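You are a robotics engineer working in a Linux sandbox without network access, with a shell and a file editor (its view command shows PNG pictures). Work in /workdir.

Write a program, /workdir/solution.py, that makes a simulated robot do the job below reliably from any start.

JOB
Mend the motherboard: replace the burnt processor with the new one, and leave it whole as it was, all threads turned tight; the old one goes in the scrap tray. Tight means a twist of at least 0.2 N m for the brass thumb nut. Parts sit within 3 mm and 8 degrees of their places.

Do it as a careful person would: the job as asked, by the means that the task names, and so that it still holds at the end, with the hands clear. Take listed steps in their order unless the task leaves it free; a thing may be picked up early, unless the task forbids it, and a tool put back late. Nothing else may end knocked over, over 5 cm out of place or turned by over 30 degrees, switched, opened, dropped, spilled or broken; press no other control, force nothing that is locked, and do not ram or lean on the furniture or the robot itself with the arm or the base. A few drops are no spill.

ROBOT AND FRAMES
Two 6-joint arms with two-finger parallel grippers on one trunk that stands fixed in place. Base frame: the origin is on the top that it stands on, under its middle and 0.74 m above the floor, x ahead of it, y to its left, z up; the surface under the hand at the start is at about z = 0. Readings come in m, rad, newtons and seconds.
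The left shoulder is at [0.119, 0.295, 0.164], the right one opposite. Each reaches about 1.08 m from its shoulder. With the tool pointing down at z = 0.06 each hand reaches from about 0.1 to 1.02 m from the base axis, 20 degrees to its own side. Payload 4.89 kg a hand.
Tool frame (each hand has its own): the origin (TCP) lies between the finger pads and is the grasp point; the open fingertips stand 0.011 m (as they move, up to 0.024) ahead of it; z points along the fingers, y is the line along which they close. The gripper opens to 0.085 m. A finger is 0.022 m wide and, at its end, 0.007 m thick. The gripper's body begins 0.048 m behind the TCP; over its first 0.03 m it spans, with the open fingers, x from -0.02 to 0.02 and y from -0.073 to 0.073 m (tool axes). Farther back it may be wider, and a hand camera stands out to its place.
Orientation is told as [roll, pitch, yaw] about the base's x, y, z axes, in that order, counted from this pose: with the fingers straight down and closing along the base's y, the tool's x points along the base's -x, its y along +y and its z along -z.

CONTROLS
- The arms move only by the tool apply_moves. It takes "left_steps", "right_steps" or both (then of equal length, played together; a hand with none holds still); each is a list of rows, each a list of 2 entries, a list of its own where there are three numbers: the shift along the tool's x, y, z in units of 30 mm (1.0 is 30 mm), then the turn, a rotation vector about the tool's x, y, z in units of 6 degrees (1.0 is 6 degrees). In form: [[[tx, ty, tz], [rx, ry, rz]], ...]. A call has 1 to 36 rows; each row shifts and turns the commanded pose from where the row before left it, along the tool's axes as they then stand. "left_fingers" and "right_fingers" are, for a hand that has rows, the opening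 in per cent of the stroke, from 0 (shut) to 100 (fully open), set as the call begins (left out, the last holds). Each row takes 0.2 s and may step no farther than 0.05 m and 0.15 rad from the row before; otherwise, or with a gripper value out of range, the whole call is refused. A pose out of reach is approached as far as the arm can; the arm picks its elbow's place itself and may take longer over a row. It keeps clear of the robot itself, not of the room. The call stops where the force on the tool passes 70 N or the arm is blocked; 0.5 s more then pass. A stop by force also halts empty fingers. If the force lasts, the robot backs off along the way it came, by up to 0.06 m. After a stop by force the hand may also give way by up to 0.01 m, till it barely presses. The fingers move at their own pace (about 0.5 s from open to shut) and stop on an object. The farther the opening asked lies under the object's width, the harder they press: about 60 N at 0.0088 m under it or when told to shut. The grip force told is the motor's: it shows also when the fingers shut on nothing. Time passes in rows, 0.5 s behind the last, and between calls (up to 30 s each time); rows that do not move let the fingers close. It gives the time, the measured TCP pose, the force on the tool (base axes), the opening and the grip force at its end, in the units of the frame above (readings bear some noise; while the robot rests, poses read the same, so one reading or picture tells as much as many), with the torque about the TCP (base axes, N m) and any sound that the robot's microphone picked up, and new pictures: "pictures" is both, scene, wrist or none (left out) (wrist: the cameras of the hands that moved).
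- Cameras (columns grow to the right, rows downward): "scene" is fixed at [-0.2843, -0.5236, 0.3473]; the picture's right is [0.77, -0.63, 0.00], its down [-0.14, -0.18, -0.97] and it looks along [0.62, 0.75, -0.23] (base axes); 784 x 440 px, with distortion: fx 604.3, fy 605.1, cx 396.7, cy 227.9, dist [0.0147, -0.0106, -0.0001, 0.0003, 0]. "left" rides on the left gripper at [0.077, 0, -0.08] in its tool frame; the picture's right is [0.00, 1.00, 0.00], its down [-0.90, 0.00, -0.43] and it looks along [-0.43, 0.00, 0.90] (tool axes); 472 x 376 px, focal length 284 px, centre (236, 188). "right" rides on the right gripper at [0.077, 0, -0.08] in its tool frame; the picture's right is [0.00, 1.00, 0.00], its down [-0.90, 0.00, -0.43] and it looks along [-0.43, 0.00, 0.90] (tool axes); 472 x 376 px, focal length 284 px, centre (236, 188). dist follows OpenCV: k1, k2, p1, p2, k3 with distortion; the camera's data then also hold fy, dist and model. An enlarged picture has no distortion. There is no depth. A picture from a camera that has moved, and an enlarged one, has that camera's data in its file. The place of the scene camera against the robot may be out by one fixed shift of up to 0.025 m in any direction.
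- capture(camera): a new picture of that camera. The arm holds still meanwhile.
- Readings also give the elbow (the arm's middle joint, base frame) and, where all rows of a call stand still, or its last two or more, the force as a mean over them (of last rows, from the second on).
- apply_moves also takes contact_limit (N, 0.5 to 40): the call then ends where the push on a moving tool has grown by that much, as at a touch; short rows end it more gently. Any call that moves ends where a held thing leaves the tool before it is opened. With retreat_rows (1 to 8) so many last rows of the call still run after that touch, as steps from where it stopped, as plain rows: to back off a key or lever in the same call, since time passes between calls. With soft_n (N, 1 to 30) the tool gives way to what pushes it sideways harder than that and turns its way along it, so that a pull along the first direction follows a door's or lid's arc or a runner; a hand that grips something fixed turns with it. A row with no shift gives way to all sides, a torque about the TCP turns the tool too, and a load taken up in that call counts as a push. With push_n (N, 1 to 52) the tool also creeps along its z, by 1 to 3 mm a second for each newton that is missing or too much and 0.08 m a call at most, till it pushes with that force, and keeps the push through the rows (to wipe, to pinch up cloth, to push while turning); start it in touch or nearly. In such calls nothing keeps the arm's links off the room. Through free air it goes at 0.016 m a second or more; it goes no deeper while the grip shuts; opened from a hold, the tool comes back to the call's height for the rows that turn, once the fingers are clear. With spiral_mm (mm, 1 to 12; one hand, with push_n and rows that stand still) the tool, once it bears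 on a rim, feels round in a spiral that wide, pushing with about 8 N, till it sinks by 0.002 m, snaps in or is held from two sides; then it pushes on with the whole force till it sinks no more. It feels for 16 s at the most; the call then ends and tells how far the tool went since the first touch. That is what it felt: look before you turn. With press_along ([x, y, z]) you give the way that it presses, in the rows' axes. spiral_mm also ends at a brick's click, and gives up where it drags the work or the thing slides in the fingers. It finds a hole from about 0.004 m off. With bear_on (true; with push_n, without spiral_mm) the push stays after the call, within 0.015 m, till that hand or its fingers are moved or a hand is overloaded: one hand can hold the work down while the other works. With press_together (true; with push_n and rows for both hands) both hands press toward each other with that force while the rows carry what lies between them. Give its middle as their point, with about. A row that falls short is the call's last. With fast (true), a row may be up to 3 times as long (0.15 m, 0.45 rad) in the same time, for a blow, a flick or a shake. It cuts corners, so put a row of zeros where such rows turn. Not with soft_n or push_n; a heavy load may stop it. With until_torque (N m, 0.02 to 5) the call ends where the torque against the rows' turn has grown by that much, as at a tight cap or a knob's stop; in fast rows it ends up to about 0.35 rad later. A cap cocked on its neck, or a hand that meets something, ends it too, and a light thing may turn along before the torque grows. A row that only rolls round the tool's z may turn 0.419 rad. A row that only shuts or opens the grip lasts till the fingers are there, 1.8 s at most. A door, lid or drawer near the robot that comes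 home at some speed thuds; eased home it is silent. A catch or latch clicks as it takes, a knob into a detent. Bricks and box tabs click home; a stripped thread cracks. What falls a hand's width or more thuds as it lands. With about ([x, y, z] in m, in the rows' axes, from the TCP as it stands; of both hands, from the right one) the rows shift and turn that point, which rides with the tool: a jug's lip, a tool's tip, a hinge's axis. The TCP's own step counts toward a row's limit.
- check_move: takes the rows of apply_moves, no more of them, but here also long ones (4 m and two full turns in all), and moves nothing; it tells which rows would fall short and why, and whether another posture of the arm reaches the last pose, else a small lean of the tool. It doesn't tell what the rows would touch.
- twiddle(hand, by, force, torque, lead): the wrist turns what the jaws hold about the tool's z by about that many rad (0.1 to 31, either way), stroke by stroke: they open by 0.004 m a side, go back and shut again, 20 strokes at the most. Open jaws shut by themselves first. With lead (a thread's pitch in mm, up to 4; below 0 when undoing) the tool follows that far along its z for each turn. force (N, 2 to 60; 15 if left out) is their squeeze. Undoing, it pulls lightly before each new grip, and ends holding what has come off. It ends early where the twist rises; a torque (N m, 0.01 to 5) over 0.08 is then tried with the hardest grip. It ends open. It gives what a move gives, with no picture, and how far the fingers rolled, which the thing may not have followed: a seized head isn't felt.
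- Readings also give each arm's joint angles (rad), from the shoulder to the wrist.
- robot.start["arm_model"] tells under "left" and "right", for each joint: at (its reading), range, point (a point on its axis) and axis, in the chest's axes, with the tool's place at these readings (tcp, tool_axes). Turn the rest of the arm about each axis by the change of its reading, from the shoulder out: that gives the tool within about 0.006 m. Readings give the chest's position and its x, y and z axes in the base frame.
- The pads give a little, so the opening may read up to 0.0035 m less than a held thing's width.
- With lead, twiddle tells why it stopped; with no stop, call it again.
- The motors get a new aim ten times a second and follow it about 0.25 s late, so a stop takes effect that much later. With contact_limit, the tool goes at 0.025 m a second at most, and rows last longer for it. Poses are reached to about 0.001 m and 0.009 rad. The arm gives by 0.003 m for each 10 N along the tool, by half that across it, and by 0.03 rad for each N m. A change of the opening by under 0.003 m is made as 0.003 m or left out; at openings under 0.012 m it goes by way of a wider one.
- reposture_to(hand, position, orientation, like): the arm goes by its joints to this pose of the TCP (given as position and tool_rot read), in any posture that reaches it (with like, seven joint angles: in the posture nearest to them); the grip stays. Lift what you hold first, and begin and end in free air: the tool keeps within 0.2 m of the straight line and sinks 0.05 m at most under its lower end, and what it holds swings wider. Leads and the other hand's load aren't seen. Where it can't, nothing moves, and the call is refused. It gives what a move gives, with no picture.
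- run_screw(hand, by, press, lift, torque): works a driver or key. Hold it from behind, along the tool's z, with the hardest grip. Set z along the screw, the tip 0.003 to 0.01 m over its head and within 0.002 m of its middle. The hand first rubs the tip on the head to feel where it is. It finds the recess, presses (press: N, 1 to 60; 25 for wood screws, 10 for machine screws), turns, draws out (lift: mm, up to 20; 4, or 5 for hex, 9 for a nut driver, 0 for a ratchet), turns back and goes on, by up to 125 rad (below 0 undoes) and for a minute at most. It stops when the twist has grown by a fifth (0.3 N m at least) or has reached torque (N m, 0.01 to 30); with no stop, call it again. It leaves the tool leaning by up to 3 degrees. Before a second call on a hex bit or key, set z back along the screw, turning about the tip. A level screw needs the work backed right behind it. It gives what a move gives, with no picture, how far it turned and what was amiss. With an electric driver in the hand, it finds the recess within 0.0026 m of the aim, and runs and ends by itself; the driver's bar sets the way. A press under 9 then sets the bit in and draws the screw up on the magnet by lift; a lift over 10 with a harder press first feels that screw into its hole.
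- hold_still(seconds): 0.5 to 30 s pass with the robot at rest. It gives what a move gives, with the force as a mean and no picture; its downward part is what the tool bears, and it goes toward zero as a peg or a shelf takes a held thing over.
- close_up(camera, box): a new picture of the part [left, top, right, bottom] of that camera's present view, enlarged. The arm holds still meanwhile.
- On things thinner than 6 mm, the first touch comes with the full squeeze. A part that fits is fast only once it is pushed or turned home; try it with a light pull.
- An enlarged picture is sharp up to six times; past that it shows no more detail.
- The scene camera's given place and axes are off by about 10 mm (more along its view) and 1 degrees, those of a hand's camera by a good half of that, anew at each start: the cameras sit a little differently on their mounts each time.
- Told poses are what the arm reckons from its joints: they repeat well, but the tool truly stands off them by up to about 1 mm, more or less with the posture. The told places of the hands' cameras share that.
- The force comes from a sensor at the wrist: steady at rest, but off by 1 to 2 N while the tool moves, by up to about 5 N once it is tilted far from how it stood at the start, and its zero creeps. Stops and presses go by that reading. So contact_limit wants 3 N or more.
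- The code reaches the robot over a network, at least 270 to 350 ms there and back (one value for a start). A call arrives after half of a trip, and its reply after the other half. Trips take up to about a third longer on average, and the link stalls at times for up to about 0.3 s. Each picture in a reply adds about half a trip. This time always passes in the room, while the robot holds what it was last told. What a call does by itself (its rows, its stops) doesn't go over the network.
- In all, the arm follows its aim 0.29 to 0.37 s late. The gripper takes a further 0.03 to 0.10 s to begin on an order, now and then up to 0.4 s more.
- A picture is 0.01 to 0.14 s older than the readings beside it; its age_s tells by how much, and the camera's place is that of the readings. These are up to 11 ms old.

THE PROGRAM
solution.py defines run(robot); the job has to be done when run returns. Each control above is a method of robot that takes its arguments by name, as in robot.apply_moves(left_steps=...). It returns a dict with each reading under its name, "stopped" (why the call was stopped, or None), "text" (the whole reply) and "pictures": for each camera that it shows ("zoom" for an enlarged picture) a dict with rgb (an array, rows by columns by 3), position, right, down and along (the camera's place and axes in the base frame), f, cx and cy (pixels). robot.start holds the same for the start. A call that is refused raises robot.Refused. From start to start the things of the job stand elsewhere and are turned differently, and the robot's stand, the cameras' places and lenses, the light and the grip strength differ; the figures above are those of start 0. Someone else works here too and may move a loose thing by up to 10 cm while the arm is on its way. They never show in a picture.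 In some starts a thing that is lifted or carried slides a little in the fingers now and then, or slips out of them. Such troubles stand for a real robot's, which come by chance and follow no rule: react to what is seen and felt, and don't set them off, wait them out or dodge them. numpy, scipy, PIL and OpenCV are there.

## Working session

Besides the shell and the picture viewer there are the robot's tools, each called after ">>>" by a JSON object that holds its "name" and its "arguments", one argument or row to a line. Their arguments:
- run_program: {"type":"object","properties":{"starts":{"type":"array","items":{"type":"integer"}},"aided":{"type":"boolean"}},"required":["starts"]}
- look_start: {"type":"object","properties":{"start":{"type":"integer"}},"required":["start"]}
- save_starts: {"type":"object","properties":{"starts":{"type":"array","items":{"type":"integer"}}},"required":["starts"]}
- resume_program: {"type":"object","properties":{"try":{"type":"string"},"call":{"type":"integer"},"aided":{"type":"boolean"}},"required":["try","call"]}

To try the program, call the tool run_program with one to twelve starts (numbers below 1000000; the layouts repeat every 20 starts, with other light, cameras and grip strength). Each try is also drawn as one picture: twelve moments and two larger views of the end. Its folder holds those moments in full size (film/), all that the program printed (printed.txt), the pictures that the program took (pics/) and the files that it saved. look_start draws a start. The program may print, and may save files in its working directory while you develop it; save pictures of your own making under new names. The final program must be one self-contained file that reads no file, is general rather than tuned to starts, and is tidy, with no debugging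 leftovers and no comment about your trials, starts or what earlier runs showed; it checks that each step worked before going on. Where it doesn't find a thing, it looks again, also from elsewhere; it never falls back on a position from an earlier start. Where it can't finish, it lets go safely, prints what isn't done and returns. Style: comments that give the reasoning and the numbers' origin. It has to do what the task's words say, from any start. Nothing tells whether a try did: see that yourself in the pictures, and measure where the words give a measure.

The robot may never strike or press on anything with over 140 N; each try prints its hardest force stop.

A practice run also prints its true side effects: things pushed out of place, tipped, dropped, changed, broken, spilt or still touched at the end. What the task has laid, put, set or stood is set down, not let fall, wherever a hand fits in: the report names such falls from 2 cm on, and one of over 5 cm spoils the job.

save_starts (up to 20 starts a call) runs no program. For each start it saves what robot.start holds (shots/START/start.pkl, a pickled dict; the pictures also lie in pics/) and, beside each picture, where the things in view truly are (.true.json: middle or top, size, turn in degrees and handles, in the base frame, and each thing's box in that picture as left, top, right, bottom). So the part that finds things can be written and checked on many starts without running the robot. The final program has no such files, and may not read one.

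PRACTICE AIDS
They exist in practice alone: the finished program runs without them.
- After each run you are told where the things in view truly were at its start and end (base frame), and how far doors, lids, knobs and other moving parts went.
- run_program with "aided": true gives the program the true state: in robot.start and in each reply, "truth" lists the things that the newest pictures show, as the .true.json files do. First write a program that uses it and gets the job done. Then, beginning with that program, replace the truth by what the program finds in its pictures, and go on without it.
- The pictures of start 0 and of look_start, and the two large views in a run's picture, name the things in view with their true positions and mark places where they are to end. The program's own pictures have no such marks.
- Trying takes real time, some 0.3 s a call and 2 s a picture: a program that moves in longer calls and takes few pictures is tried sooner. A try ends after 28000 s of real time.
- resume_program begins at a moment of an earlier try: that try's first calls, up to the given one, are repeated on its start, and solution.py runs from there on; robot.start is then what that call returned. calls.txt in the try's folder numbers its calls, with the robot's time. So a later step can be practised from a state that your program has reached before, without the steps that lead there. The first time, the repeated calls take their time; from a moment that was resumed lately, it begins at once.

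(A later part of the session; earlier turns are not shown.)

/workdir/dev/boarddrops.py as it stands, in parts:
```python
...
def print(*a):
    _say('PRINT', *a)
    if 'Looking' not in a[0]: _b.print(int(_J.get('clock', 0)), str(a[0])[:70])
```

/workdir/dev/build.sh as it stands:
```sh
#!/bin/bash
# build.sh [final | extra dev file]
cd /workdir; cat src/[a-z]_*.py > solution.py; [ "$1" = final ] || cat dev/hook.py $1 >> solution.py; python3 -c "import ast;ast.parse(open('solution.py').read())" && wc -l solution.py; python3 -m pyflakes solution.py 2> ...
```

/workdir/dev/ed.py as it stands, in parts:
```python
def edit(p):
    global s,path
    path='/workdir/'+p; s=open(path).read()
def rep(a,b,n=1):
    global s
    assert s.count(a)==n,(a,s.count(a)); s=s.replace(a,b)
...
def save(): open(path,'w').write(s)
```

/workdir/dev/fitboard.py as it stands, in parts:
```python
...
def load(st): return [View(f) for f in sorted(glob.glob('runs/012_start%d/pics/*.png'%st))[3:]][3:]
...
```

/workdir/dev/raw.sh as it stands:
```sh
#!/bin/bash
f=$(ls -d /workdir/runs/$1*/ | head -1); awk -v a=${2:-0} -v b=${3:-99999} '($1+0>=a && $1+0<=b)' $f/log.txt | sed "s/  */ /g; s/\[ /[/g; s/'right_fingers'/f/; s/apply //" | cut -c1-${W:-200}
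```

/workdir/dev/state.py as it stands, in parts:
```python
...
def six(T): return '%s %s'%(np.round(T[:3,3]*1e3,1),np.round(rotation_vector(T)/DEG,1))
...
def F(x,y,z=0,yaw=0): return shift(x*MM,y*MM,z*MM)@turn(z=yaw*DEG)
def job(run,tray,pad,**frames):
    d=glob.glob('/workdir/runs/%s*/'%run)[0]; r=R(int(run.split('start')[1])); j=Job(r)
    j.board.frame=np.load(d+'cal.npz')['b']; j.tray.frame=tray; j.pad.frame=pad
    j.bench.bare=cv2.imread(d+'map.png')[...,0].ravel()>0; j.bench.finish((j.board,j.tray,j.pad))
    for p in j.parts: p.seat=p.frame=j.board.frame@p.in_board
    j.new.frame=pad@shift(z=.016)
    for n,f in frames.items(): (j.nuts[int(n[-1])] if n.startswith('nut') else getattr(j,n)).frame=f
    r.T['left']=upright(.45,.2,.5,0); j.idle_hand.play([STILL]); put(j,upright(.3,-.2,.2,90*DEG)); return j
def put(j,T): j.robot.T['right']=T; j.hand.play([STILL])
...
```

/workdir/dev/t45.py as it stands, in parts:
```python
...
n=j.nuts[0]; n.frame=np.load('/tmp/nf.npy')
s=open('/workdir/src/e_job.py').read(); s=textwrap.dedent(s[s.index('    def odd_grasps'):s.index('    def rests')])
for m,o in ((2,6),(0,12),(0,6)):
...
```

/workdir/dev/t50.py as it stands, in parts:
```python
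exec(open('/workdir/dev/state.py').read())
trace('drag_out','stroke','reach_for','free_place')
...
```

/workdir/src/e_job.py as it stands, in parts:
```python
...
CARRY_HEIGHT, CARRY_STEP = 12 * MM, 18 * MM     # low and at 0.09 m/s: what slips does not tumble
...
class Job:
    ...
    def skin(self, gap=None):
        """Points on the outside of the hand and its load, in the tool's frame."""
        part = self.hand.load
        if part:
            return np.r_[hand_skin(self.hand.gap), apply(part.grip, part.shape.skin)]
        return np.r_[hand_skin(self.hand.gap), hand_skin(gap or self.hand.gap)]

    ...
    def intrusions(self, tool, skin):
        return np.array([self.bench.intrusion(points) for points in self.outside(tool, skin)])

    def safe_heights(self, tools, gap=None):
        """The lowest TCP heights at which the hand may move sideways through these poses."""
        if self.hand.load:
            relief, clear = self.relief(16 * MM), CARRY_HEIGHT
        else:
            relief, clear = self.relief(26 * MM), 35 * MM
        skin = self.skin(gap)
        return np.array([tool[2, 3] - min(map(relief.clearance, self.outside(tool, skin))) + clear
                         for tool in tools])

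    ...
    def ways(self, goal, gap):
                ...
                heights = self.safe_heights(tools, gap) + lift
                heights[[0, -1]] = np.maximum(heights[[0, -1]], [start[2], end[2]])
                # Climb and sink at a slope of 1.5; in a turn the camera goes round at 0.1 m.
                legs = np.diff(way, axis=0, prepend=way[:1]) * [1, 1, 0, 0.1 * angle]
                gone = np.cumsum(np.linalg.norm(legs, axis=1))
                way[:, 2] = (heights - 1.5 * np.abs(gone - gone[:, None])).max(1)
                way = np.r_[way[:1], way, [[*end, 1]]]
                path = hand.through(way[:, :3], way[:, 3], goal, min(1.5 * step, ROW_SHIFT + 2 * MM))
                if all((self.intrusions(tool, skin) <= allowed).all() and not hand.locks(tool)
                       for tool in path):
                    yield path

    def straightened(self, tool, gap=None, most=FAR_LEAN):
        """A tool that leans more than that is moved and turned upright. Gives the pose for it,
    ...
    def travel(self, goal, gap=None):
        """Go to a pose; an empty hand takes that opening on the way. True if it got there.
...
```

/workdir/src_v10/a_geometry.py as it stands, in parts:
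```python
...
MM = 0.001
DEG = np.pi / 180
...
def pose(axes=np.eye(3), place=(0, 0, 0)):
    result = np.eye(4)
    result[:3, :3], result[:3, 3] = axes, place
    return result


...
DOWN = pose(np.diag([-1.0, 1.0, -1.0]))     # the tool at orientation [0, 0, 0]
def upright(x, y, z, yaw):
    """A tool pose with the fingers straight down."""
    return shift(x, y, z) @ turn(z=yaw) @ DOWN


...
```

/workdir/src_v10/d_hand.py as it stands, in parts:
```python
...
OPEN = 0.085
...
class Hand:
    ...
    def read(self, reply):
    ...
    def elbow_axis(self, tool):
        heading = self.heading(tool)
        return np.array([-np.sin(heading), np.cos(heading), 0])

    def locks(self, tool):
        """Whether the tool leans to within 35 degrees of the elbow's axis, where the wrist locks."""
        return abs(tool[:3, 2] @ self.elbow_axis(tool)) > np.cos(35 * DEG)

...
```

View /workdir/pics/m.png

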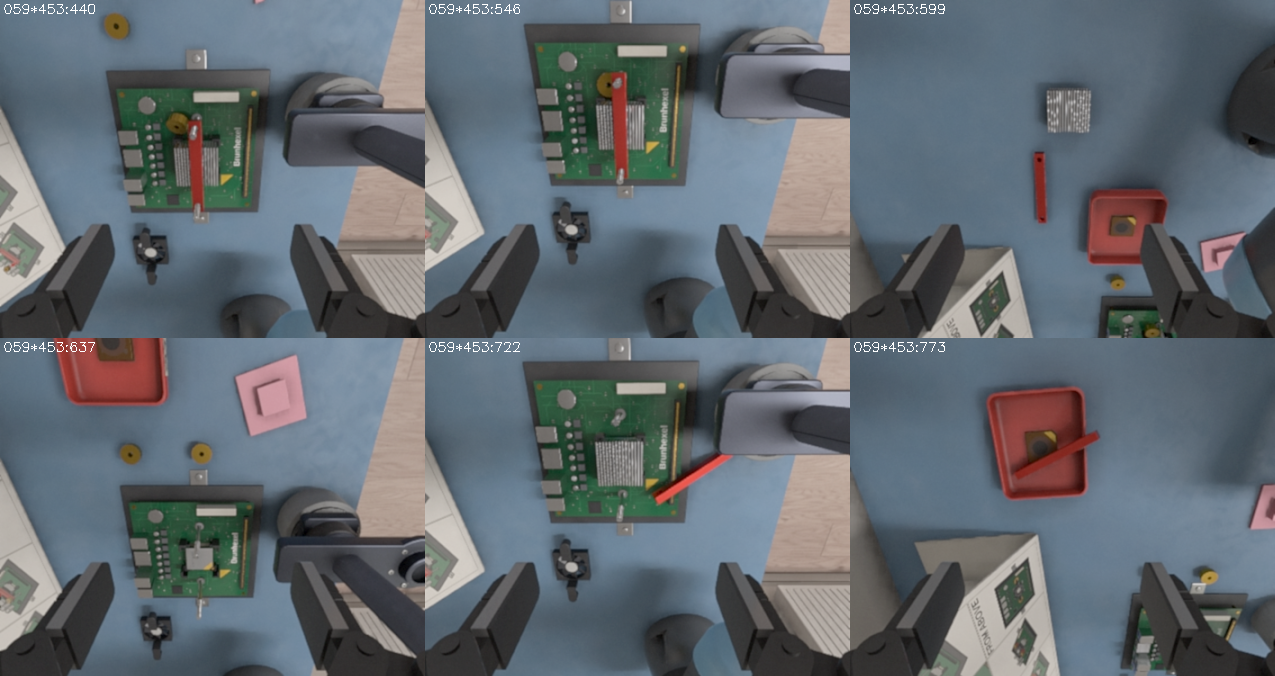

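```bash
cd /workdir && W=190 dev/raw.sh "059*453" 1408 1455 | grep -v find; W=190 dev/raw.sh "059*453" 1340 1356 | grep -v find
```

```text
1408.3 #745 35 {f: 100.0} [76.1 84.3 110. ] [0.2 -0.1 179.9] F [0.2, 1.0, 0.3] Mz 0.0 gap 85.1 0.1 
1408.3 #746 close_up [4, 24, 439, 370] 
1408.3 INSPECT clamp bar True at [76. 84. -0.] pic 746 best mid [73.9 72.4 23.7] tilt 98 col 0.93 met 0.66 t 4 took mid [74. 72. 24.] tilt 98 T [74 72 24] y-151.0 t98
1408.3 SET_RIGHT clamp bar
1408.3 TAKE_STOCK clamp bar
1408.3 check: right hand would fall short: row 7, 8, 9 (row 7: the arm would meet the robot's body; short by 0.002 m and 0.332 rad; no clear pos
1408.3 check: right hand would fall short: row 4 (row 4: the arm would meet the robot's body; short by 0.07 m and 0.017 rad; no clear posture re
1408.3 check: right hand would fall short: row 7, 8, 9 (row 7: the arm would meet the robot's body; short by 0.003 m and 0.367 rad; no clear pos
1408.3 check: right hand would fall short: row 2, 3, 4 (row 2: the arm would meet the robot's body; short by 0.002 m and 0.07 rad; no clear post
1408.3 check: right hand would fall short: row 2, 3, 4 (row 2: the arm would meet the robot's body; short by 0.011 m and 0.14 rad; no clear post
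1408.3 check: right hand would fall short: row 6, 7, 8, 9 (row 6: the arm would meet the robot's body; short by 0.002 m and 0.087 rad; no clear 
1408.3 check: right hand would fall short: row 3, 4 (row 3: the arm would meet the robot's body; short by 0.017 m and 0.157 rad; no clear postur
1424.8 #756 29 {f: 25.9} [71.4 77.9 78.2] [-7.8 -0.1 26.6] F [-0.3, 0.6, 0.6] Mz 0.02 gap 22.3 0.1 
1426.2 #757 2 [71.1 78.1 68.8] [-8.2 0.2 26.6] F [-0.4, 1.2, 0.2] Mz 0.01 gap 22.3 0.0 
1428.6 #758 7 {'contact_limit': 5} [72.2 75.3 43.6] [-7.8 -0.1 26.1] F [0.4, 0.6, 0.0] Mz 0.0 gap 22.3 0.1 
1430.0 #759 1 {f: 0.0} [72.1 75.2 43.7] [-7.8 -0.1 26.1] F [-0.4, 0.7, 0.4] Mz 0.0 gap 10.1 48.2 
1431.8 #760 4 [72.1 74.6 56. ] [-7.8 -0.1 26.1] F [0.1, 0.8, -0.9] Mz -0.02 gap 10.1 47.7 
1431.8 FREE_PLACE clamp bar
1431.8 PLACE [382.2 -294.5 9. ][-88. 54.9 88. ]
1431.8 SET_DOWN clamp bar
1431.8 check: right hand would fall short: row 2, 3, 4, 5, 6, 7, 8, 9, 10, 11, 12, 13 (row 2: the arm would meet the robot's body; short by 0.03
1431.8 check: right hand would fall short: row 2, 3, 4, 5, 6, 7, 8, 9, 10, 11, 12, 13, 14 (row 2: the arm would meet the robot's body; short by 
1441.3 #765 36 [306.6 -246.5 66.9] [-0.3 17.1 26.1] F [-2.1, 1.6, 3.1] Mz 0.05 gap 10.1 47.9 
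1443.9 #766 8 [387.6 -286.5 54.9] [0.2 16.7 26.2] F [-2.0, 3.5, 23.8] Mz 0.08 gap 10.4 47.6 
1445.3 #767 16 {'contact_limit': 5} [387.4 -286.7 54.9] [0.1 16.6 26.2] F [-0.2, 1.0, 1.3] Mz 0.08 gap 10.4 47.9 >> stopped in row 3 (right hand): the force on the tool changed by as much as
1446.7 #768 1 {f: 26.4} [387.1 -286.5 54.9] [0.1 16.6 26.2] F [-1.2, 1.4, -0.4] Mz 0.08 gap 22.9 0.0 
1448.5 #769 4 [386.7 -286.4 79.4] [0.1 16.6 26.2] F [-1.2, 1.2, -0.6] Mz 0.06 gap 22.9 0.0 
1448.5 LOCATE clamp bar
1448.5 PRINT Looking for the clamp bar.
1454.5 #772 19 {f: 100.0} [399. -299.6 250.7] [-0.1 0.1 90.1] F [0.0, 1.0, -0.2] Mz 0.0 gap 85.1 0.1 
1454.5 #773 capture 
1454.5 SUSPECTS pic 773 [[475, -308, 0], [406, -302, 25], [375, -317, 25]] T [405 -300 24] y-150.0 t84
1340.7 #711 4 [378.8 -290.1 39.4] [-0.1 0.2 90. ] F [0.3, 0.7, -0.9] Mz 0.0 gap 14.0 37.9 
1340.7 OFFER clamp bar
1348.7 #713 33 [165.4 49.9 134.7] [0.1 -0.2 89.9] F [0.3, 1.0, 0.5] Mz 0.01 gap 14.0 36.3 
1348.7 #714 close_up [50, 85, 390, 356] 
1348.7 HELD clamp bar change [-0.1 -0.8 -3.4][-0.8 0. -0. ] middle [165. 49.4 108.8][-0.4 0.2 -0. ] T [165 50 108] y-90.0 t0
1351.0 #715 3 {'contact_limit': 8} [165.8 50.8 127.7] [-0.1 -0.7 89.9] F [0.5, 0.9, 0.0] Mz 0.01 gap 14.0 35.3 
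1352.4 #716 2 {'contact_limit': 8} [164.7 51.5 127.6] [0. -0.7 89.9] F [0.3, 0.8, 0.0] Mz 0.01 gap 14.0 35.7 
1354.1 #717 2 {'contact_limit': 8} [165.5 50.1 127.6] [-0.4 0. 90.4] F [-0.8, 0.8, 0.1] Mz 0.0 gap 4.9 0.1 >> stopped in row 2 (right hand): the held thing left the tool; the commanded pose 
1354.1 PRINT The clamp bar has slipped out of the fingers.
1355.7 #718 3 [165.4 49.9 177.3] [-0.4 0. 90.4] F [0.4, 1.5, -0.1] Mz 0.01 gap 4.9 0.0 
1355.7 PICK clamp bar
1355.7 LOCATE clamp bar
1355.7 PRINT Looking for the clamp bar.
```

```bash
cd /workdir && W=330 dev/raw.sh "059*451" 1405 1440 | grep -v find | awk 'NR<22'; W=200 dev/raw.sh "059*451" 1432 1510 | tail -5; sed -n 1,146p src/d_hand.py; sed -n 160,225p src/d_hand.py
```

```text
1409.6 #757 17 {f: 44.2} [426.2 -380.9 62.4] [0.2 -30.1 128. ] F [0.4, -0.4, 1.6] Mz 0.1 gap 38.1 0.0 
1411.0 #758 2 [425. -381.9 53.3] [-0.2 -29.7 127.7] F [0.9, 0.1, 1.5] Mz 0.13 gap 38.1 0.1 
1413.4 #759 7 {'contact_limit': 5} [426.3 -382. 27. ] [0.3 -30.1 127.5] F [0.7, 0.0, 2.0] Mz 0.14 gap 38.1 0.0 
1414.8 #760 1 {f: 18.4} [426.3 -382.1 27.2] [0.2 -30.1 127.5] F [0.5, -0.3, 2.4] Mz 0.11 gap 25.5 40.4 
1416.5 #761 4 [426.2 -382. 39. ] [0.3 -30.1 127.5] F [1.4, -0.7, 0.4] Mz 0.12 gap 25.5 41.0 
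1416.5 FREE_PLACE first thumb nut
1416.5 PLACE [400. -390. 5.][-0. -0. 37.6]
1416.5 SET_DOWN first thumb nut
1420.5 #764 11 [390.4 -378.5 42.7] [-0.2 0. 127.6] F [1.3, 0.3, -0.6] Mz 0.0 gap 25.5 40.6 
1424.8 #766 15 [391.5 -378.3 41.6] [0.4 60. 128. ] F [-0.6, 0.2, -0.3] Mz 0.03 gap 25.5 40.4 
1428.0 #767 11 {'contact_limit': 5} [391.3 -378.4 21.7] [0.4 60. 128. ] F [0.0, 0.1, 0.4] Mz 0.01 gap 25.5 41.1 
1429.4 #768 1 {f: 44.1} [391.2 -378.4 21.6] [-0.3 60.3 127.3] F [0.1, 0.3, 0.7] Mz -0.01 gap 37.2 0.0 
1431.2 #769 4 [391.2 -378.5 47. ] [-0.3 60.3 127.3] F [-0.3, -0.2, -0.1] Mz 0.03 gap 37.6 0.1 
1431.2 LOCATE first thumb nut
1431.2 PRINT Looking for the first thumb nut.
1431.2 PRINT no way to [400. -400. 250.][0. 0. 90.]
1431.2 PRINT no way to [400.2 -390. 115. ][0. 0. 90.]
1431.2 PRINT no way to [400.2 -390. 115. ][0. 0. -30.]
1431.2 PRINT no way to [400.2 -390. 115. ][0. 0. 180.]
1431.2 PRINT no way to [400.2 -390. 115. ][0. 0. -90.]
1431.2 PRINT no way to [400.2 -390. 115. ][0. 0. 30.]
1503.0 #820 5 [391.5 -379.3 200.1] [-0.1 59.8 127.5] F [0.6, 0.5, -0.1] Mz -0.11 gap 37.2 0.1 
1504.9 #821 4 {f: 100.0} [391.3 -379.2 319.6] [-0.1 59.9 127.5] F [0.3, -0.6, 0.0] Mz 0.03 gap 85.1 0.1 
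# ---------------------------------------------------------------------------- the hand

class Dropped(Exception):
    """What the hand held has left it."""


STILL = [[0, 0, 0], [0, 0, 0]]
OPEN = 0.085
ROW_SHIFT, ROW_TURN, ROW_ROLL = 0.045, 0.14, 0.41    # just under what a row may do
WRIST_RANGE = 2.9                                    # of the last joint's 3.05 rad either way
UPPER_ARM, FOREARM, WRIST_LINK, WRIST_TO_TCP = 0.425, 0.392, 0.1, 0.242     # from arm_model
ARM_SECTION = np.r_[[-Z], np.c_[circle(1, count=8), np.zeros(8)]] * 0.06    # its links are 0.12 m thick


class Hand:
    """One arm. Moves are planned from the measured pose, so errors do not add up."""

    def __init__(self, robot, side):
        self.robot, self.side = robot, side
        model = robot.start['arm_model'][side]
        shoulder = np.array(model['point'][0])
        self.shoulder = shoulder + robot.start['chest position']
        self.base = self.shoulder[:2]
        self.wrist_offset = (np.array(model['point'][-1]) - shoulder) @ model['axis'][1]
        self.asked = None       # the opening last asked for
        self.load = None        # the part that is held
        self.snapped = False    # a push fit has been heard to go home
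        self.read(robot.start)

    def read(self, reply):
        def reading(name):
            return np.array(reply[f'{self.side}_{name}'])

        self.reply = reply
        axes = Rotation.from_euler('xyz', reading('tool_rot')).as_matrix()
        self.tool = pose(axes, reading('position')) @ DOWN
        self.force = reading('wrist_force')
        self.gap, self.wrist = float(reading('finger_gap')), reading('joint angles')[-1]
        self.snapped |= any('snap' in line for line in reply['text'].splitlines() if 'heard' in line)
        # Without a thing between them, the fingers reach the opening that was asked for.
        if self.load and self.gap < self.asked + 1.2 * MM:
            self.load = None
            raise Dropped

    def heading(self, tool):
        """The first joint's angle at a pose."""
        x, y = apply(tool, -WRIST_TO_TCP * Z)[:2] - self.base
        return np.arctan2(y, x) - np.arcsin(np.clip(self.wrist_offset / np.hypot(x, y), -1, 1))

    def wrist_at(self, goal):
        """The last joint's angle at a pose: it takes up what the first joint turns."""
        there, here = (self.heading(tool) - yaw_of(tool @ DOWN) for tool in (goal, self.tool))
        return wrap(self.wrist + there - here)

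    def elbow_axis(self, tool):
        heading = self.heading(tool)
        return np.array([-np.sin(heading), np.cos(heading), 0])

    def locks(self, tool):
        """Whether the tool leans to within 35 degrees of the elbow's axis, where the wrist locks."""
        return abs(tool[:3, 2] @ self.elbow_axis(tool)) > np.cos(35 * DEG)

    def arm_skin(self, tool):
        """Points on the wrist and forearm at a pose. The robot itself keeps them off its own base."""
        axis, third = self.elbow_axis(tool), apply(tool, -WRIST_TO_TCP * Z)
        second = third - WRIST_LINK * unit(np.cross(tool[:3, 2], axis))
        first = second - self.wrist_offset * axis
        reach, way = np.linalg.norm(first - self.shoulder), unit(first - self.shoulder)
        ahead = (UPPER_ARM ** 2 - FOREARM ** 2 + reach ** 2) / (2 * reach)
        aside = np.sqrt(max(UPPER_ARM ** 2 - ahead ** 2, 0))
        elbow = self.shoulder + ahead * way + aside * np.cross(way, axis)
        links = (third, second, 3), (second, first, 3), (first, elbow, 8)
        middles = np.concatenate([np.linspace(*link) for link in links])
        points = (middles[:, None] + ARM_SECTION).reshape(-1, 3)
        return np.r_[[third], points[np.linalg.norm(points[:, :2] - self.base, axis=1) > 0.22]]

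    def turning(self, goal):
        """A function from the share of the way to the tool's axes, and the whole angle. The turn
        goes the way round that keeps the wrist within its range."""
        start = self.tool
        spin = wrap(yaw_of(goal @ DOWN) - yaw_of(start @ DOWN))
        spin -= 2 * np.pi * round((self.wrist_at(goal) - self.wrist + spin) / (2 * np.pi))
        lean = rotation_vector(turn(z=-spin) @ goal @ inv(start))
        return (lambda share: (turn(z=share * spin) @ turn(*share * lean) @ start)[:3, :3],
                abs(spin) + np.linalg.norm(lean))

    def stations(self, places, shares, angle, step):
        """Rows of (x, y, z, share of the turn) from here through the places.
        A place that is given twice makes a pause, so that the corner there is not cut."""
        result = [np.r_[self.tool[:3, 3], 0]]
        for station in np.c_[places, shares]:
            leg = station - result[-1]
            count = int(max(np.linalg.norm(leg[:3]) / step, leg[3] * angle / ROW_TURN) - 1e-6) + 1
            result += list(np.linspace(result[-1], station, count + 1)[1:])
        return np.array(result[1:])

    def through(self, places, shares, goal, step=ROW_SHIFT):
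        """Row poses from here through the places, turned by those shares of the way to the goal."""
        axes_at, angle = self.turning(goal)
        return [pose(axes_at(share), place) for *place, share in self.stations(places, shares, angle, step)]

    def line(self, goal, step=ROW_SHIFT):
        return self.through([goal[:3, 3]], [1], goal, step)

    def rows(self, path):
        rows, at = [], self.tool
        for goal in path:
            step = inv(at) @ goal
            moved, turned = np.round(step[:3, 3], 4), rotation_vector(step)    # the robot rounds so
            rows.append([(moved / 0.03).tolist(), (turned / (6 * DEG)).tolist()])
            at = at @ twist(np.r_[moved, turned])
        return rows

    def play(self, rows, gap=None, **options):
        if gap is not None:
            self.asked = gap
            options[f'{self.side}_fingers'] = float(np.clip(100 * gap / OPEN, 0, 100))
        self.read(self.robot.apply_moves(**{f'{self.side}_steps': rows}, **options))
        return not self.reply['stopped']

    def follow(self, path, gap=None, **options):
        """True if the tool got to the path's end. A row that falls short reports no stop."""
        for first in range(0, len(path), 35):
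            part = path[first:first + 35]
            if not self.play(self.rows(part) + [STILL], gap, **options):
                return False
            if np.linalg.norm(self.tool[:3, 3] - part[-1][:3, 3]) > 12 * MM:
                return False
        return True

    def move(self, goal, step=ROW_SHIFT, **options):
        return self.follow(self.line(goal, step), **options)

    def rise(self, height, **options):
        """Straight up to that height of the TCP, unless it is higher already."""
        return self.move(shift(z=max(height - self.tool[2, 3], 0)) @ self.tool, **options)

    def settle(self, goal):
        """Take out what friction in the joints has left of a move."""
        for _ in range(3):
            error = inv(self.tool) @ goal
            if (np.linalg.norm(error[:3, 3]) < 0.3 * MM
                    and np.linalg.norm(rotation_vector(error)) < 0.25 * DEG):
                return
            self.move(goal, contact_limit=8)


    def can_follow(self, path):
        """The check takes longer rows than a move, so every few poses will do."""
        path = path[::-(len(path) // 16 + 1)][::-1]
        text = self.robot.check_move(**{f'{self.side}_steps': self.rows(path)})['text']
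        return 'every row is in reach' in text

    def can_reach(self, goal, *beyond):
        """Whether the arm can go to the goal from straight above, and on from there."""
        if abs(self.wrist_at(goal)) > WRIST_RANGE:
            return False
        height = max(self.tool[2, 3], goal[2, 3])
        places = [[*self.tool[:2, 3], height], [*goal[:2, 3], height], goal[:3, 3]]
        return self.can_follow(self.through(places, [0, 1, 1], goal, step=0.3)[::-3][::-1] + list(beyond))


class Eye:
    """The hand's camera."""

    def __init__(self, robot, hand):
        self.robot, self.hand = robot, hand
        self.mount_error = np.eye(4)
        self.bench_chroma = None
        self.whole = self.view(robot.start['pictures'][hand.side])
        self.mount = inv(hand.tool) @ self.whole.told

    def view(self, picture):
        return View(picture, self.hand.tool, self.hand.gap, self.mount_error, self.bench_chroma)

    def wide(self):
        return self.view(self.robot.capture(camera=self.hand.side)['pictures'][self.hand.side])

    def close(self, shape, frame, margin):
        """An enlarged picture of a shape and so much of its surroundings."""
        return self.enlarged(apply(frame, shape.corners(margin)))

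    def enlarged(self, points):
        camera = self.hand.tool @ self.mount @ self.mount_error
        size = self.whole.size
        pixels = self.whole.project(apply(inv(camera), points))
        low, high = np.clip(pixels.min(0), 0, size), np.clip(pixels.max(0), 0, size)
        extent = size * max(((high - low) / size).max(), 1 / 5)
        corner = np.clip((low + high - extent) / 2, 0, size - extent)
        reply = self.robot.close_up(camera=self.hand.side,
                                    box=[int(v) for v in np.r_[corner, corner + extent]])
        return self.view(reply['pictures']['zoom'])


OVER_LEAFLET = 0.3          # it is 0.265 m tall


class Bench:
    """A map of the bench in 1 cm cells: where it is bare, and how far tall things are."""
    CELL = 0.01

    def __init__(self):
        self.axes = np.arange(-0.15, 0.9, self.CELL), np.arange(-1.0, 1.0, self.CELL)
        self.form = tuple(map(len, self.axes))
        self.cells = lattice(*self.axes, [0])
        self.bare = np.zeros(len(self.cells), bool)
        self.clearance = self.low = self.high = None

    def add(self, view):
        seen = view.shows(self.cells)
        column, row = np.round(view.pixels(self.cells[seen])).astype(int).T
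        self.bare[seen] |= view.colours()[row, column, COLOURS.index('bench')] > 0.5
```

```bash
cd /workdir && cat > dev/t51.py <<'E'
exec(open('/workdir/dev/state.py').read())
j=job('059_start451',F(250,-220,0,0),F(44,-143,0,29),fan=F(250,230),nut1=F(330,-331),nut0=F(400,-390),old=F(250,-220,4))
T=pose(Rotation.from_euler('xyz',np.array([-0.3,60.3,127.3])*DEG).as_matrix(),np.array([391.2,-378.5,47])*MM)@DOWN
put(j,T); h=j.hand
print(h.locks(h.tool), np.arccos(abs(T[:3,2]@h.elbow_axis(T)))/DEG, j.intrusions(T,j.skin(OPEN)), [six(s@DOWN) for s in j.straightened(T,OPEN)])
print(j.travel(upright(.4,-.4,.25,90*DEG),OPEN))
E
python3 dev/t51.py
```

```text
True 34.938772348932595 [-0.02 -0.02] ['[ 391.2 -378.5   61. ] [  0.    0.  127.5]']
False
```

```bash
cd /workdir && python3 - <<'E'
exec(open('dev/ed.py').read())
edit('src/d_hand.py')
rep('''    def locks(self, tool):
        """Whether the tool leans to within 35 degrees of the elbow's axis, where the wrist locks."""
        return abs(tool[:3, 2] @ self.elbow_axis(tool)) > np.cos(35 * DEG)''','''    def locks(self, tool, margin=35 * DEG):
        """Whether the tool leans to within a margin of the elbow's axis, where the wrist locks."""
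        return abs(tool[:3, 2] @ self.elbow_axis(tool)) > np.cos(margin)''')
save()
edit('src/e_job.py')
rep('''                if all((self.intrusions(tool, skin) <= allowed).all() and not hand.locks(tool)
''','''                # A path may come a little nearer to things than its ends, or there might be none.
                if all((self.intrusions(tool, skin) <= allowed).all() and not hand.locks(tool, 30 * DEG)
''')
rep('''        if self.hand.load:
            relief, clear = self.relief(16 * MM), CARRY_HEIGHT
''','''        if self.hand.load:      # it may swing between the pads, and then a long part dips far
            relief = self.relief(16 * MM)
            clear = max(CARRY_HEIGHT, self.hand.load.shape.radius * np.sin(27 * DEG))
''')
save()
E
python3 dev/t51.py; for r in 042 043 049 059; do for d in runs/${r}_*; do f=$d/log.txt; [ -f $f ] || f=$d/printed.txt; echo -n "${d##*start}:$(( $(grep -c 'has slipped' $f) - $(grep -c 'PRINT DROP' $f) )) "; done; echo; done; for d in runs/059_*; do grep -B3 "has slipped" $d/log.txt | grep -v check | grep -B2 "has slipped" | grep -v slipped | awk -v s=${d##*start} '{print s, $0}' | tr -s ' ' | cut -c1-175 | grep -B1 "left the tool"; done
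```

```text
True 34.938772348932595 [-0.02 -0.02] ['[ 391.2 -378.5   61. ] [  0.    0.  127.5]']
True
120:0 122:0 124:1 125:0 126:0 127:0 129:0 131:0 133:1 139:0 148:0 150:0 
401:0 402:1 403:0 405:0 406:2 408:0 409:3 411:0 413:0 416:0 417:0 418:0 
420:0 421:0 422:0 424:1 427:0 430:2 432:0 434:0 435:0 436:0 437:0 439:0 
440:0 441:1 442:3 443:2 445:3 446:1 448:0 450:0 451:2 453:2 456:2 458:0 
441 605.3 OFFER clamp bar
441 608.7 #330 apply 36 [ 279.3 -276.9 67.2] [-0.5 0.3 90.4] F [-0.1, 0.4, 1.8] Mz -0.02 gap 4.7 0.0 >> stopped in row 11 (right hand): the held thing left the tool; the comma
442 365.3 GRIP second thumb nut [164.8 0.4 71.2][ 0. -0. 0.] in tool [-0.6 0.5 26.3] T [165 0 79] y69.0 t0 [ 340 -360 8] y60.0 t0
442 368.2 #185 apply 7 [164.6 0.3 125.5] [-0.1 0.1 90.1] F [0.0, 0.3, -0.5] Mz -0.02 gap 15.6 0.0 >> stopped in row 7 (right hand): the held thing left the tool; the commanded
--
442 469.8 SET_DOWN clamp bar
442 473.5 #242 apply 36 [ 207.1 -142.4 98.8] [ 0. 0.2 90. ] F [-0.4, 0.3, -0.3] Mz 0.0 gap 3.3 0.1 >> stopped in row 11 (right hand): the held thing left the tool; the command
--
442 763.5 OFFER new processor
442 765.3 #395 apply 2 [164.6 -50.5 64.9] [-0.2 0.6 90.5] F [-0.5, 0.1, -0.9] Mz 0.0 gap 30.3 0.1 >> stopped in row 2 (right hand): the held thing left the tool; the commanded
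443 1042.6 GRIP new processor [ 68.7 -111.4 16.2][ 0. -0. -3.] in tool [ 1.3 0. 19.5] T 
443 1044.8 #560 apply 4 [ 68.6 -110.3 48.2] [ 0. 0.1 87.1] F [-0.1, -0.6, -0.3] Mz 0.01 gap 30.4 0.0 >> stopped in row 4 (right hand): the held thing left the tool; the comman
--
443 1243.0 GRIP first thumb nut [169. -99.7 0.3][ 0. 0. -0.2] in tool [ 0.2 -0.2 26.3] T [ 339 -370 8] y-100.0 t0 [ 169 -100 8] y62.0 t0
443 1245.3 #680 apply 4 [169.1 -99. 38.8] [ 0.1 0.3 89.8] F [0.1, -0.5, 0.7] Mz 0.02 gap 16.0 0.4 >> stopped in row 4 (right hand): the held thing left the tool; the commanded
445 691.1 OFFER new processor
445 695.3 #392 apply 23 [131.4 -86.3 130.8] [ -0.1 -14.8 -86.4] F [-0.7, 0.0, -0.4] Mz 0.01 gap 30.4 0.0 >> stopped in row 16 (right hand): the held thing left the tool; the c
--
445 1046.0 OFFER new processor
445 1053.5 #566 apply 36 [ 223.8 -178.1 47.2] [ 0.2 0. 66.7] F [-1.0, -0.6, -0.6] Mz -0.01 gap 30.8 0.1 >> stopped in row 30 (right hand): the held thing left the tool; the co
--
445 1098.8 GRIP new processor [ 242.7 -210.9 -0.2][ -0.1 0. -29.6] in tool [ 0.8 0.2 22.9] T [ 243 -211 3] y-119.0 t0
445 1101.0 #591 apply 4 [ 243.1 -210.7 35.2] [ 0.3 -0.1 60.6] F [-1.5, -0.5, -0.3] Mz -0.01 gap 30.0 0.1 >> stopped in row 4 (right hand): the held thing left the tool; the co
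446 759.2 #423 apply 1 {'right_fingers': 18.4} [ 195.4 -143.9 27.8] [ -0.2 -29.6 -117.1] F [0.6, -0.2, 0.2] Mz -0.05 gap 25.7 45.3 
446 761.2 #424 apply 4 [ 195.2 -144.1 39.9] [ -0.2 -29.6 -117. ] F [0.1, 0.1, -0.7] Mz -0.05 gap 15.2 0.0 >> stopped in row 4 (right hand): the held thing left the tool; the c
451 832.1 #449 apply 5 [164.9 50.6 61.5] [ 0.4 -0.2 90. ] F [0.2, 0.6, -0.9] Mz -0.02 gap 40.0 41.0 
451 837.2 #452 apply 30 [223.3 -76.2 48.5] [ 0.2 -0.2 42.7] F [0.5, 0.6, -0.4] Mz 0.01 gap 29.9 0.0 >> stopped in row 18 (right hand): the held thing left the tool; the comman
--
451 1049.5 GRIP heat sink [ 344.5 -439.1 0.2][-0.1 0. 0.2] in tool [-0.2 0.3 33.4] T 
451 1052.4 #578 apply 4 [ 344.6 -439.2 48.5] [-0.2 0.3 90.1] F [0.3, 0.1, 0.4] Mz 0.0 gap 40.5 0.2 >> stopped in row 4 (right hand): the held thing left the tool; the commande
453 2236.1 OFFER clamp bar
453 2238.7 #1175 apply 36 [ 417.4 -427.4 51. ] [-0.3 0.4 37.1] F [0.3, 1.3, 0.1] Mz -0.02 gap 4.9 0.0 >> stopped in row 8 (right hand): the held thing left the tool; the comma
456 329.9 #172 apply 13 [110.6 -58.1 48.6] [ 0.5 -0.4 -63.6] F [-0.1, 0.4, -0.4] Mz -0.01 gap 26.0 40.7 
456 333.4 #174 apply 30 [ 180.7 -161.9 72.8] [ 0.1 0.1 -78. ] F [0.1, 0.3, 0.1] Mz 0.0 gap 16.1 0.0 >> stopped in row 12 (right hand): the held thing left the tool; the comman
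--
456 1354.7 OFFER first thumb nut
456 1357.9 #722 apply 36 [ 292.7 -281.3 39.6] [-0.1 0.2 90. ] F [0.0, 0.1, 0.0] Mz -0.02 gap 15.2 0.0 >> stopped in row 10 (right hand): the held thing left the tool; the comm
```

```bash
cd /workdir && dev/build.sh; (timeout 570 python3 dev/audit.py 0 1 2 3 4 5 6 7 8 9 > /tmp/a1.txt 2>&1 &) ; timeout 570 python3 dev/audit.py 10 11 12 13 14 15 16 17 18 19 > /tmp/a2.txt 2>&1; sleep 3; cut -c1-170 /tmp/a1.txt /tmp/a2.txt | tail -44; awk 'length>110' src/*.py
```

```text
2236 solution.py
0 059_start440 {'empty': 35, 'fan': 27, 'first': 12, 'second': 12, 'clamp': 27, 'heat': 17, 'burnt': 13, 'new': 13}
1 059_start441 {'empty': 31, 'fan': 27, 'first': 12, 'second': 12, 'clamp': 27, 'heat': 17, 'burnt': 13, 'new': 13}
2 059_start442 {'empty': 35, 'fan': 27, 'first': 12, 'second': 12, 'clamp': 27, 'heat': 17, 'burnt': 13, 'new': 13}
3 059_start443 {'empty': 31, 'fan': 27, 'first': 12, 'second': 12, 'clamp': 27, 'heat': 17, 'burnt': 13, 'new': 13}
4 049_start424 {'empty': 34, 'fan': 27, 'first': 12, 'second': 12, 'clamp': 27, 'heat': 17, 'burnt': 13, 'new': 13}
5 059_start445 {'empty': 35, 'fan': 27, 'first': 12, 'second': 12, 'clamp': 27, 'heat': 17, 'burnt': 13, 'new': 13}
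6 059_start446 {'empty': 28, 'fan': 27, 'first': 12, 'second': 12, 'clamp': 27, 'heat': 17, 'burnt': 13, 'new': 13}
7 049_start427 {'empty': 34, 'fan': 27, 'first': 12, 'second': 12, 'clamp': 27, 'heat': 17, 'burnt': 13, 'new': 13}
8 059_start448 {'empty': 32, 'fan': 27, 'first': 12, 'second': 12, 'clamp': 27, 'heat': 17, 'burnt': 13, 'new': 13}
9 043_start409 {'empty': 32, 'fan': 27, 'first': 12, 'second': 12, 'clamp': 27, 'heat': 17, 'burnt': 13, 'new': 13}
10 059_start450 {'empty': 31, 'fan': 27, 'first': 12, 'second': 12, 'clamp': 27, 'heat': 17, 'burnt': 13, 'new': 13}
11 059_start451 {'empty': 35, 'fan': 27, 'first': 12, 'second': 12, 'clamp': 27, 'heat': 17, 'burnt': 13, 'new': 13}
12 049_start432 {'empty': 35, 'fan': 27, 'first': 12, 'second': 12, 'clamp': 27, 'heat': 17, 'burnt': 13, 'new': 13}
13 059_start453 {'empty': 35, 'fan': 27, 'first': 12, 'second': 12, 'clamp': 27, 'heat': 17, 'burnt': 13, 'new': 13}
14 049_start434 {'empty': 35, 'fan': 27, 'first': 12, 'second': 12, 'clamp': 27, 'heat': 17, 'burnt': 13, 'new': 13}
15 049_start435 {'empty': 34, 'fan': 27, 'first': 12, 'second': 12, 'clamp': 27, 'heat': 17, 'burnt': 13, 'new': 13}
16 059_start456 {'empty': 28, 'fan': 27, 'first': 12, 'second': 12, 'clamp': 27, 'heat': 17, 'burnt': 13, 'new': 13}
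17 049_start437 {'empty': 35, 'fan': 27, 'first': 12, 'second': 12, 'clamp': 27, 'heat': 17, 'burnt': 13, 'new': 13}
18 059_start458 {'empty': 33, 'fan': 27, 'first': 12, 'second': 12, 'clamp': 27, 'heat': 17, 'burnt': 13, 'new': 13}
19 049_start439 {'empty': 35, 'fan': 27, 'first': 12, 'second': 12, 'clamp': 27, 'heat': 17, 'burnt': 13, 'new': 15}
```

```bash
cd /workdir && dev/build.sh final && cp solution.py final_v5.py && cp -r src src_v11
```

```text
2162 solution.py
```

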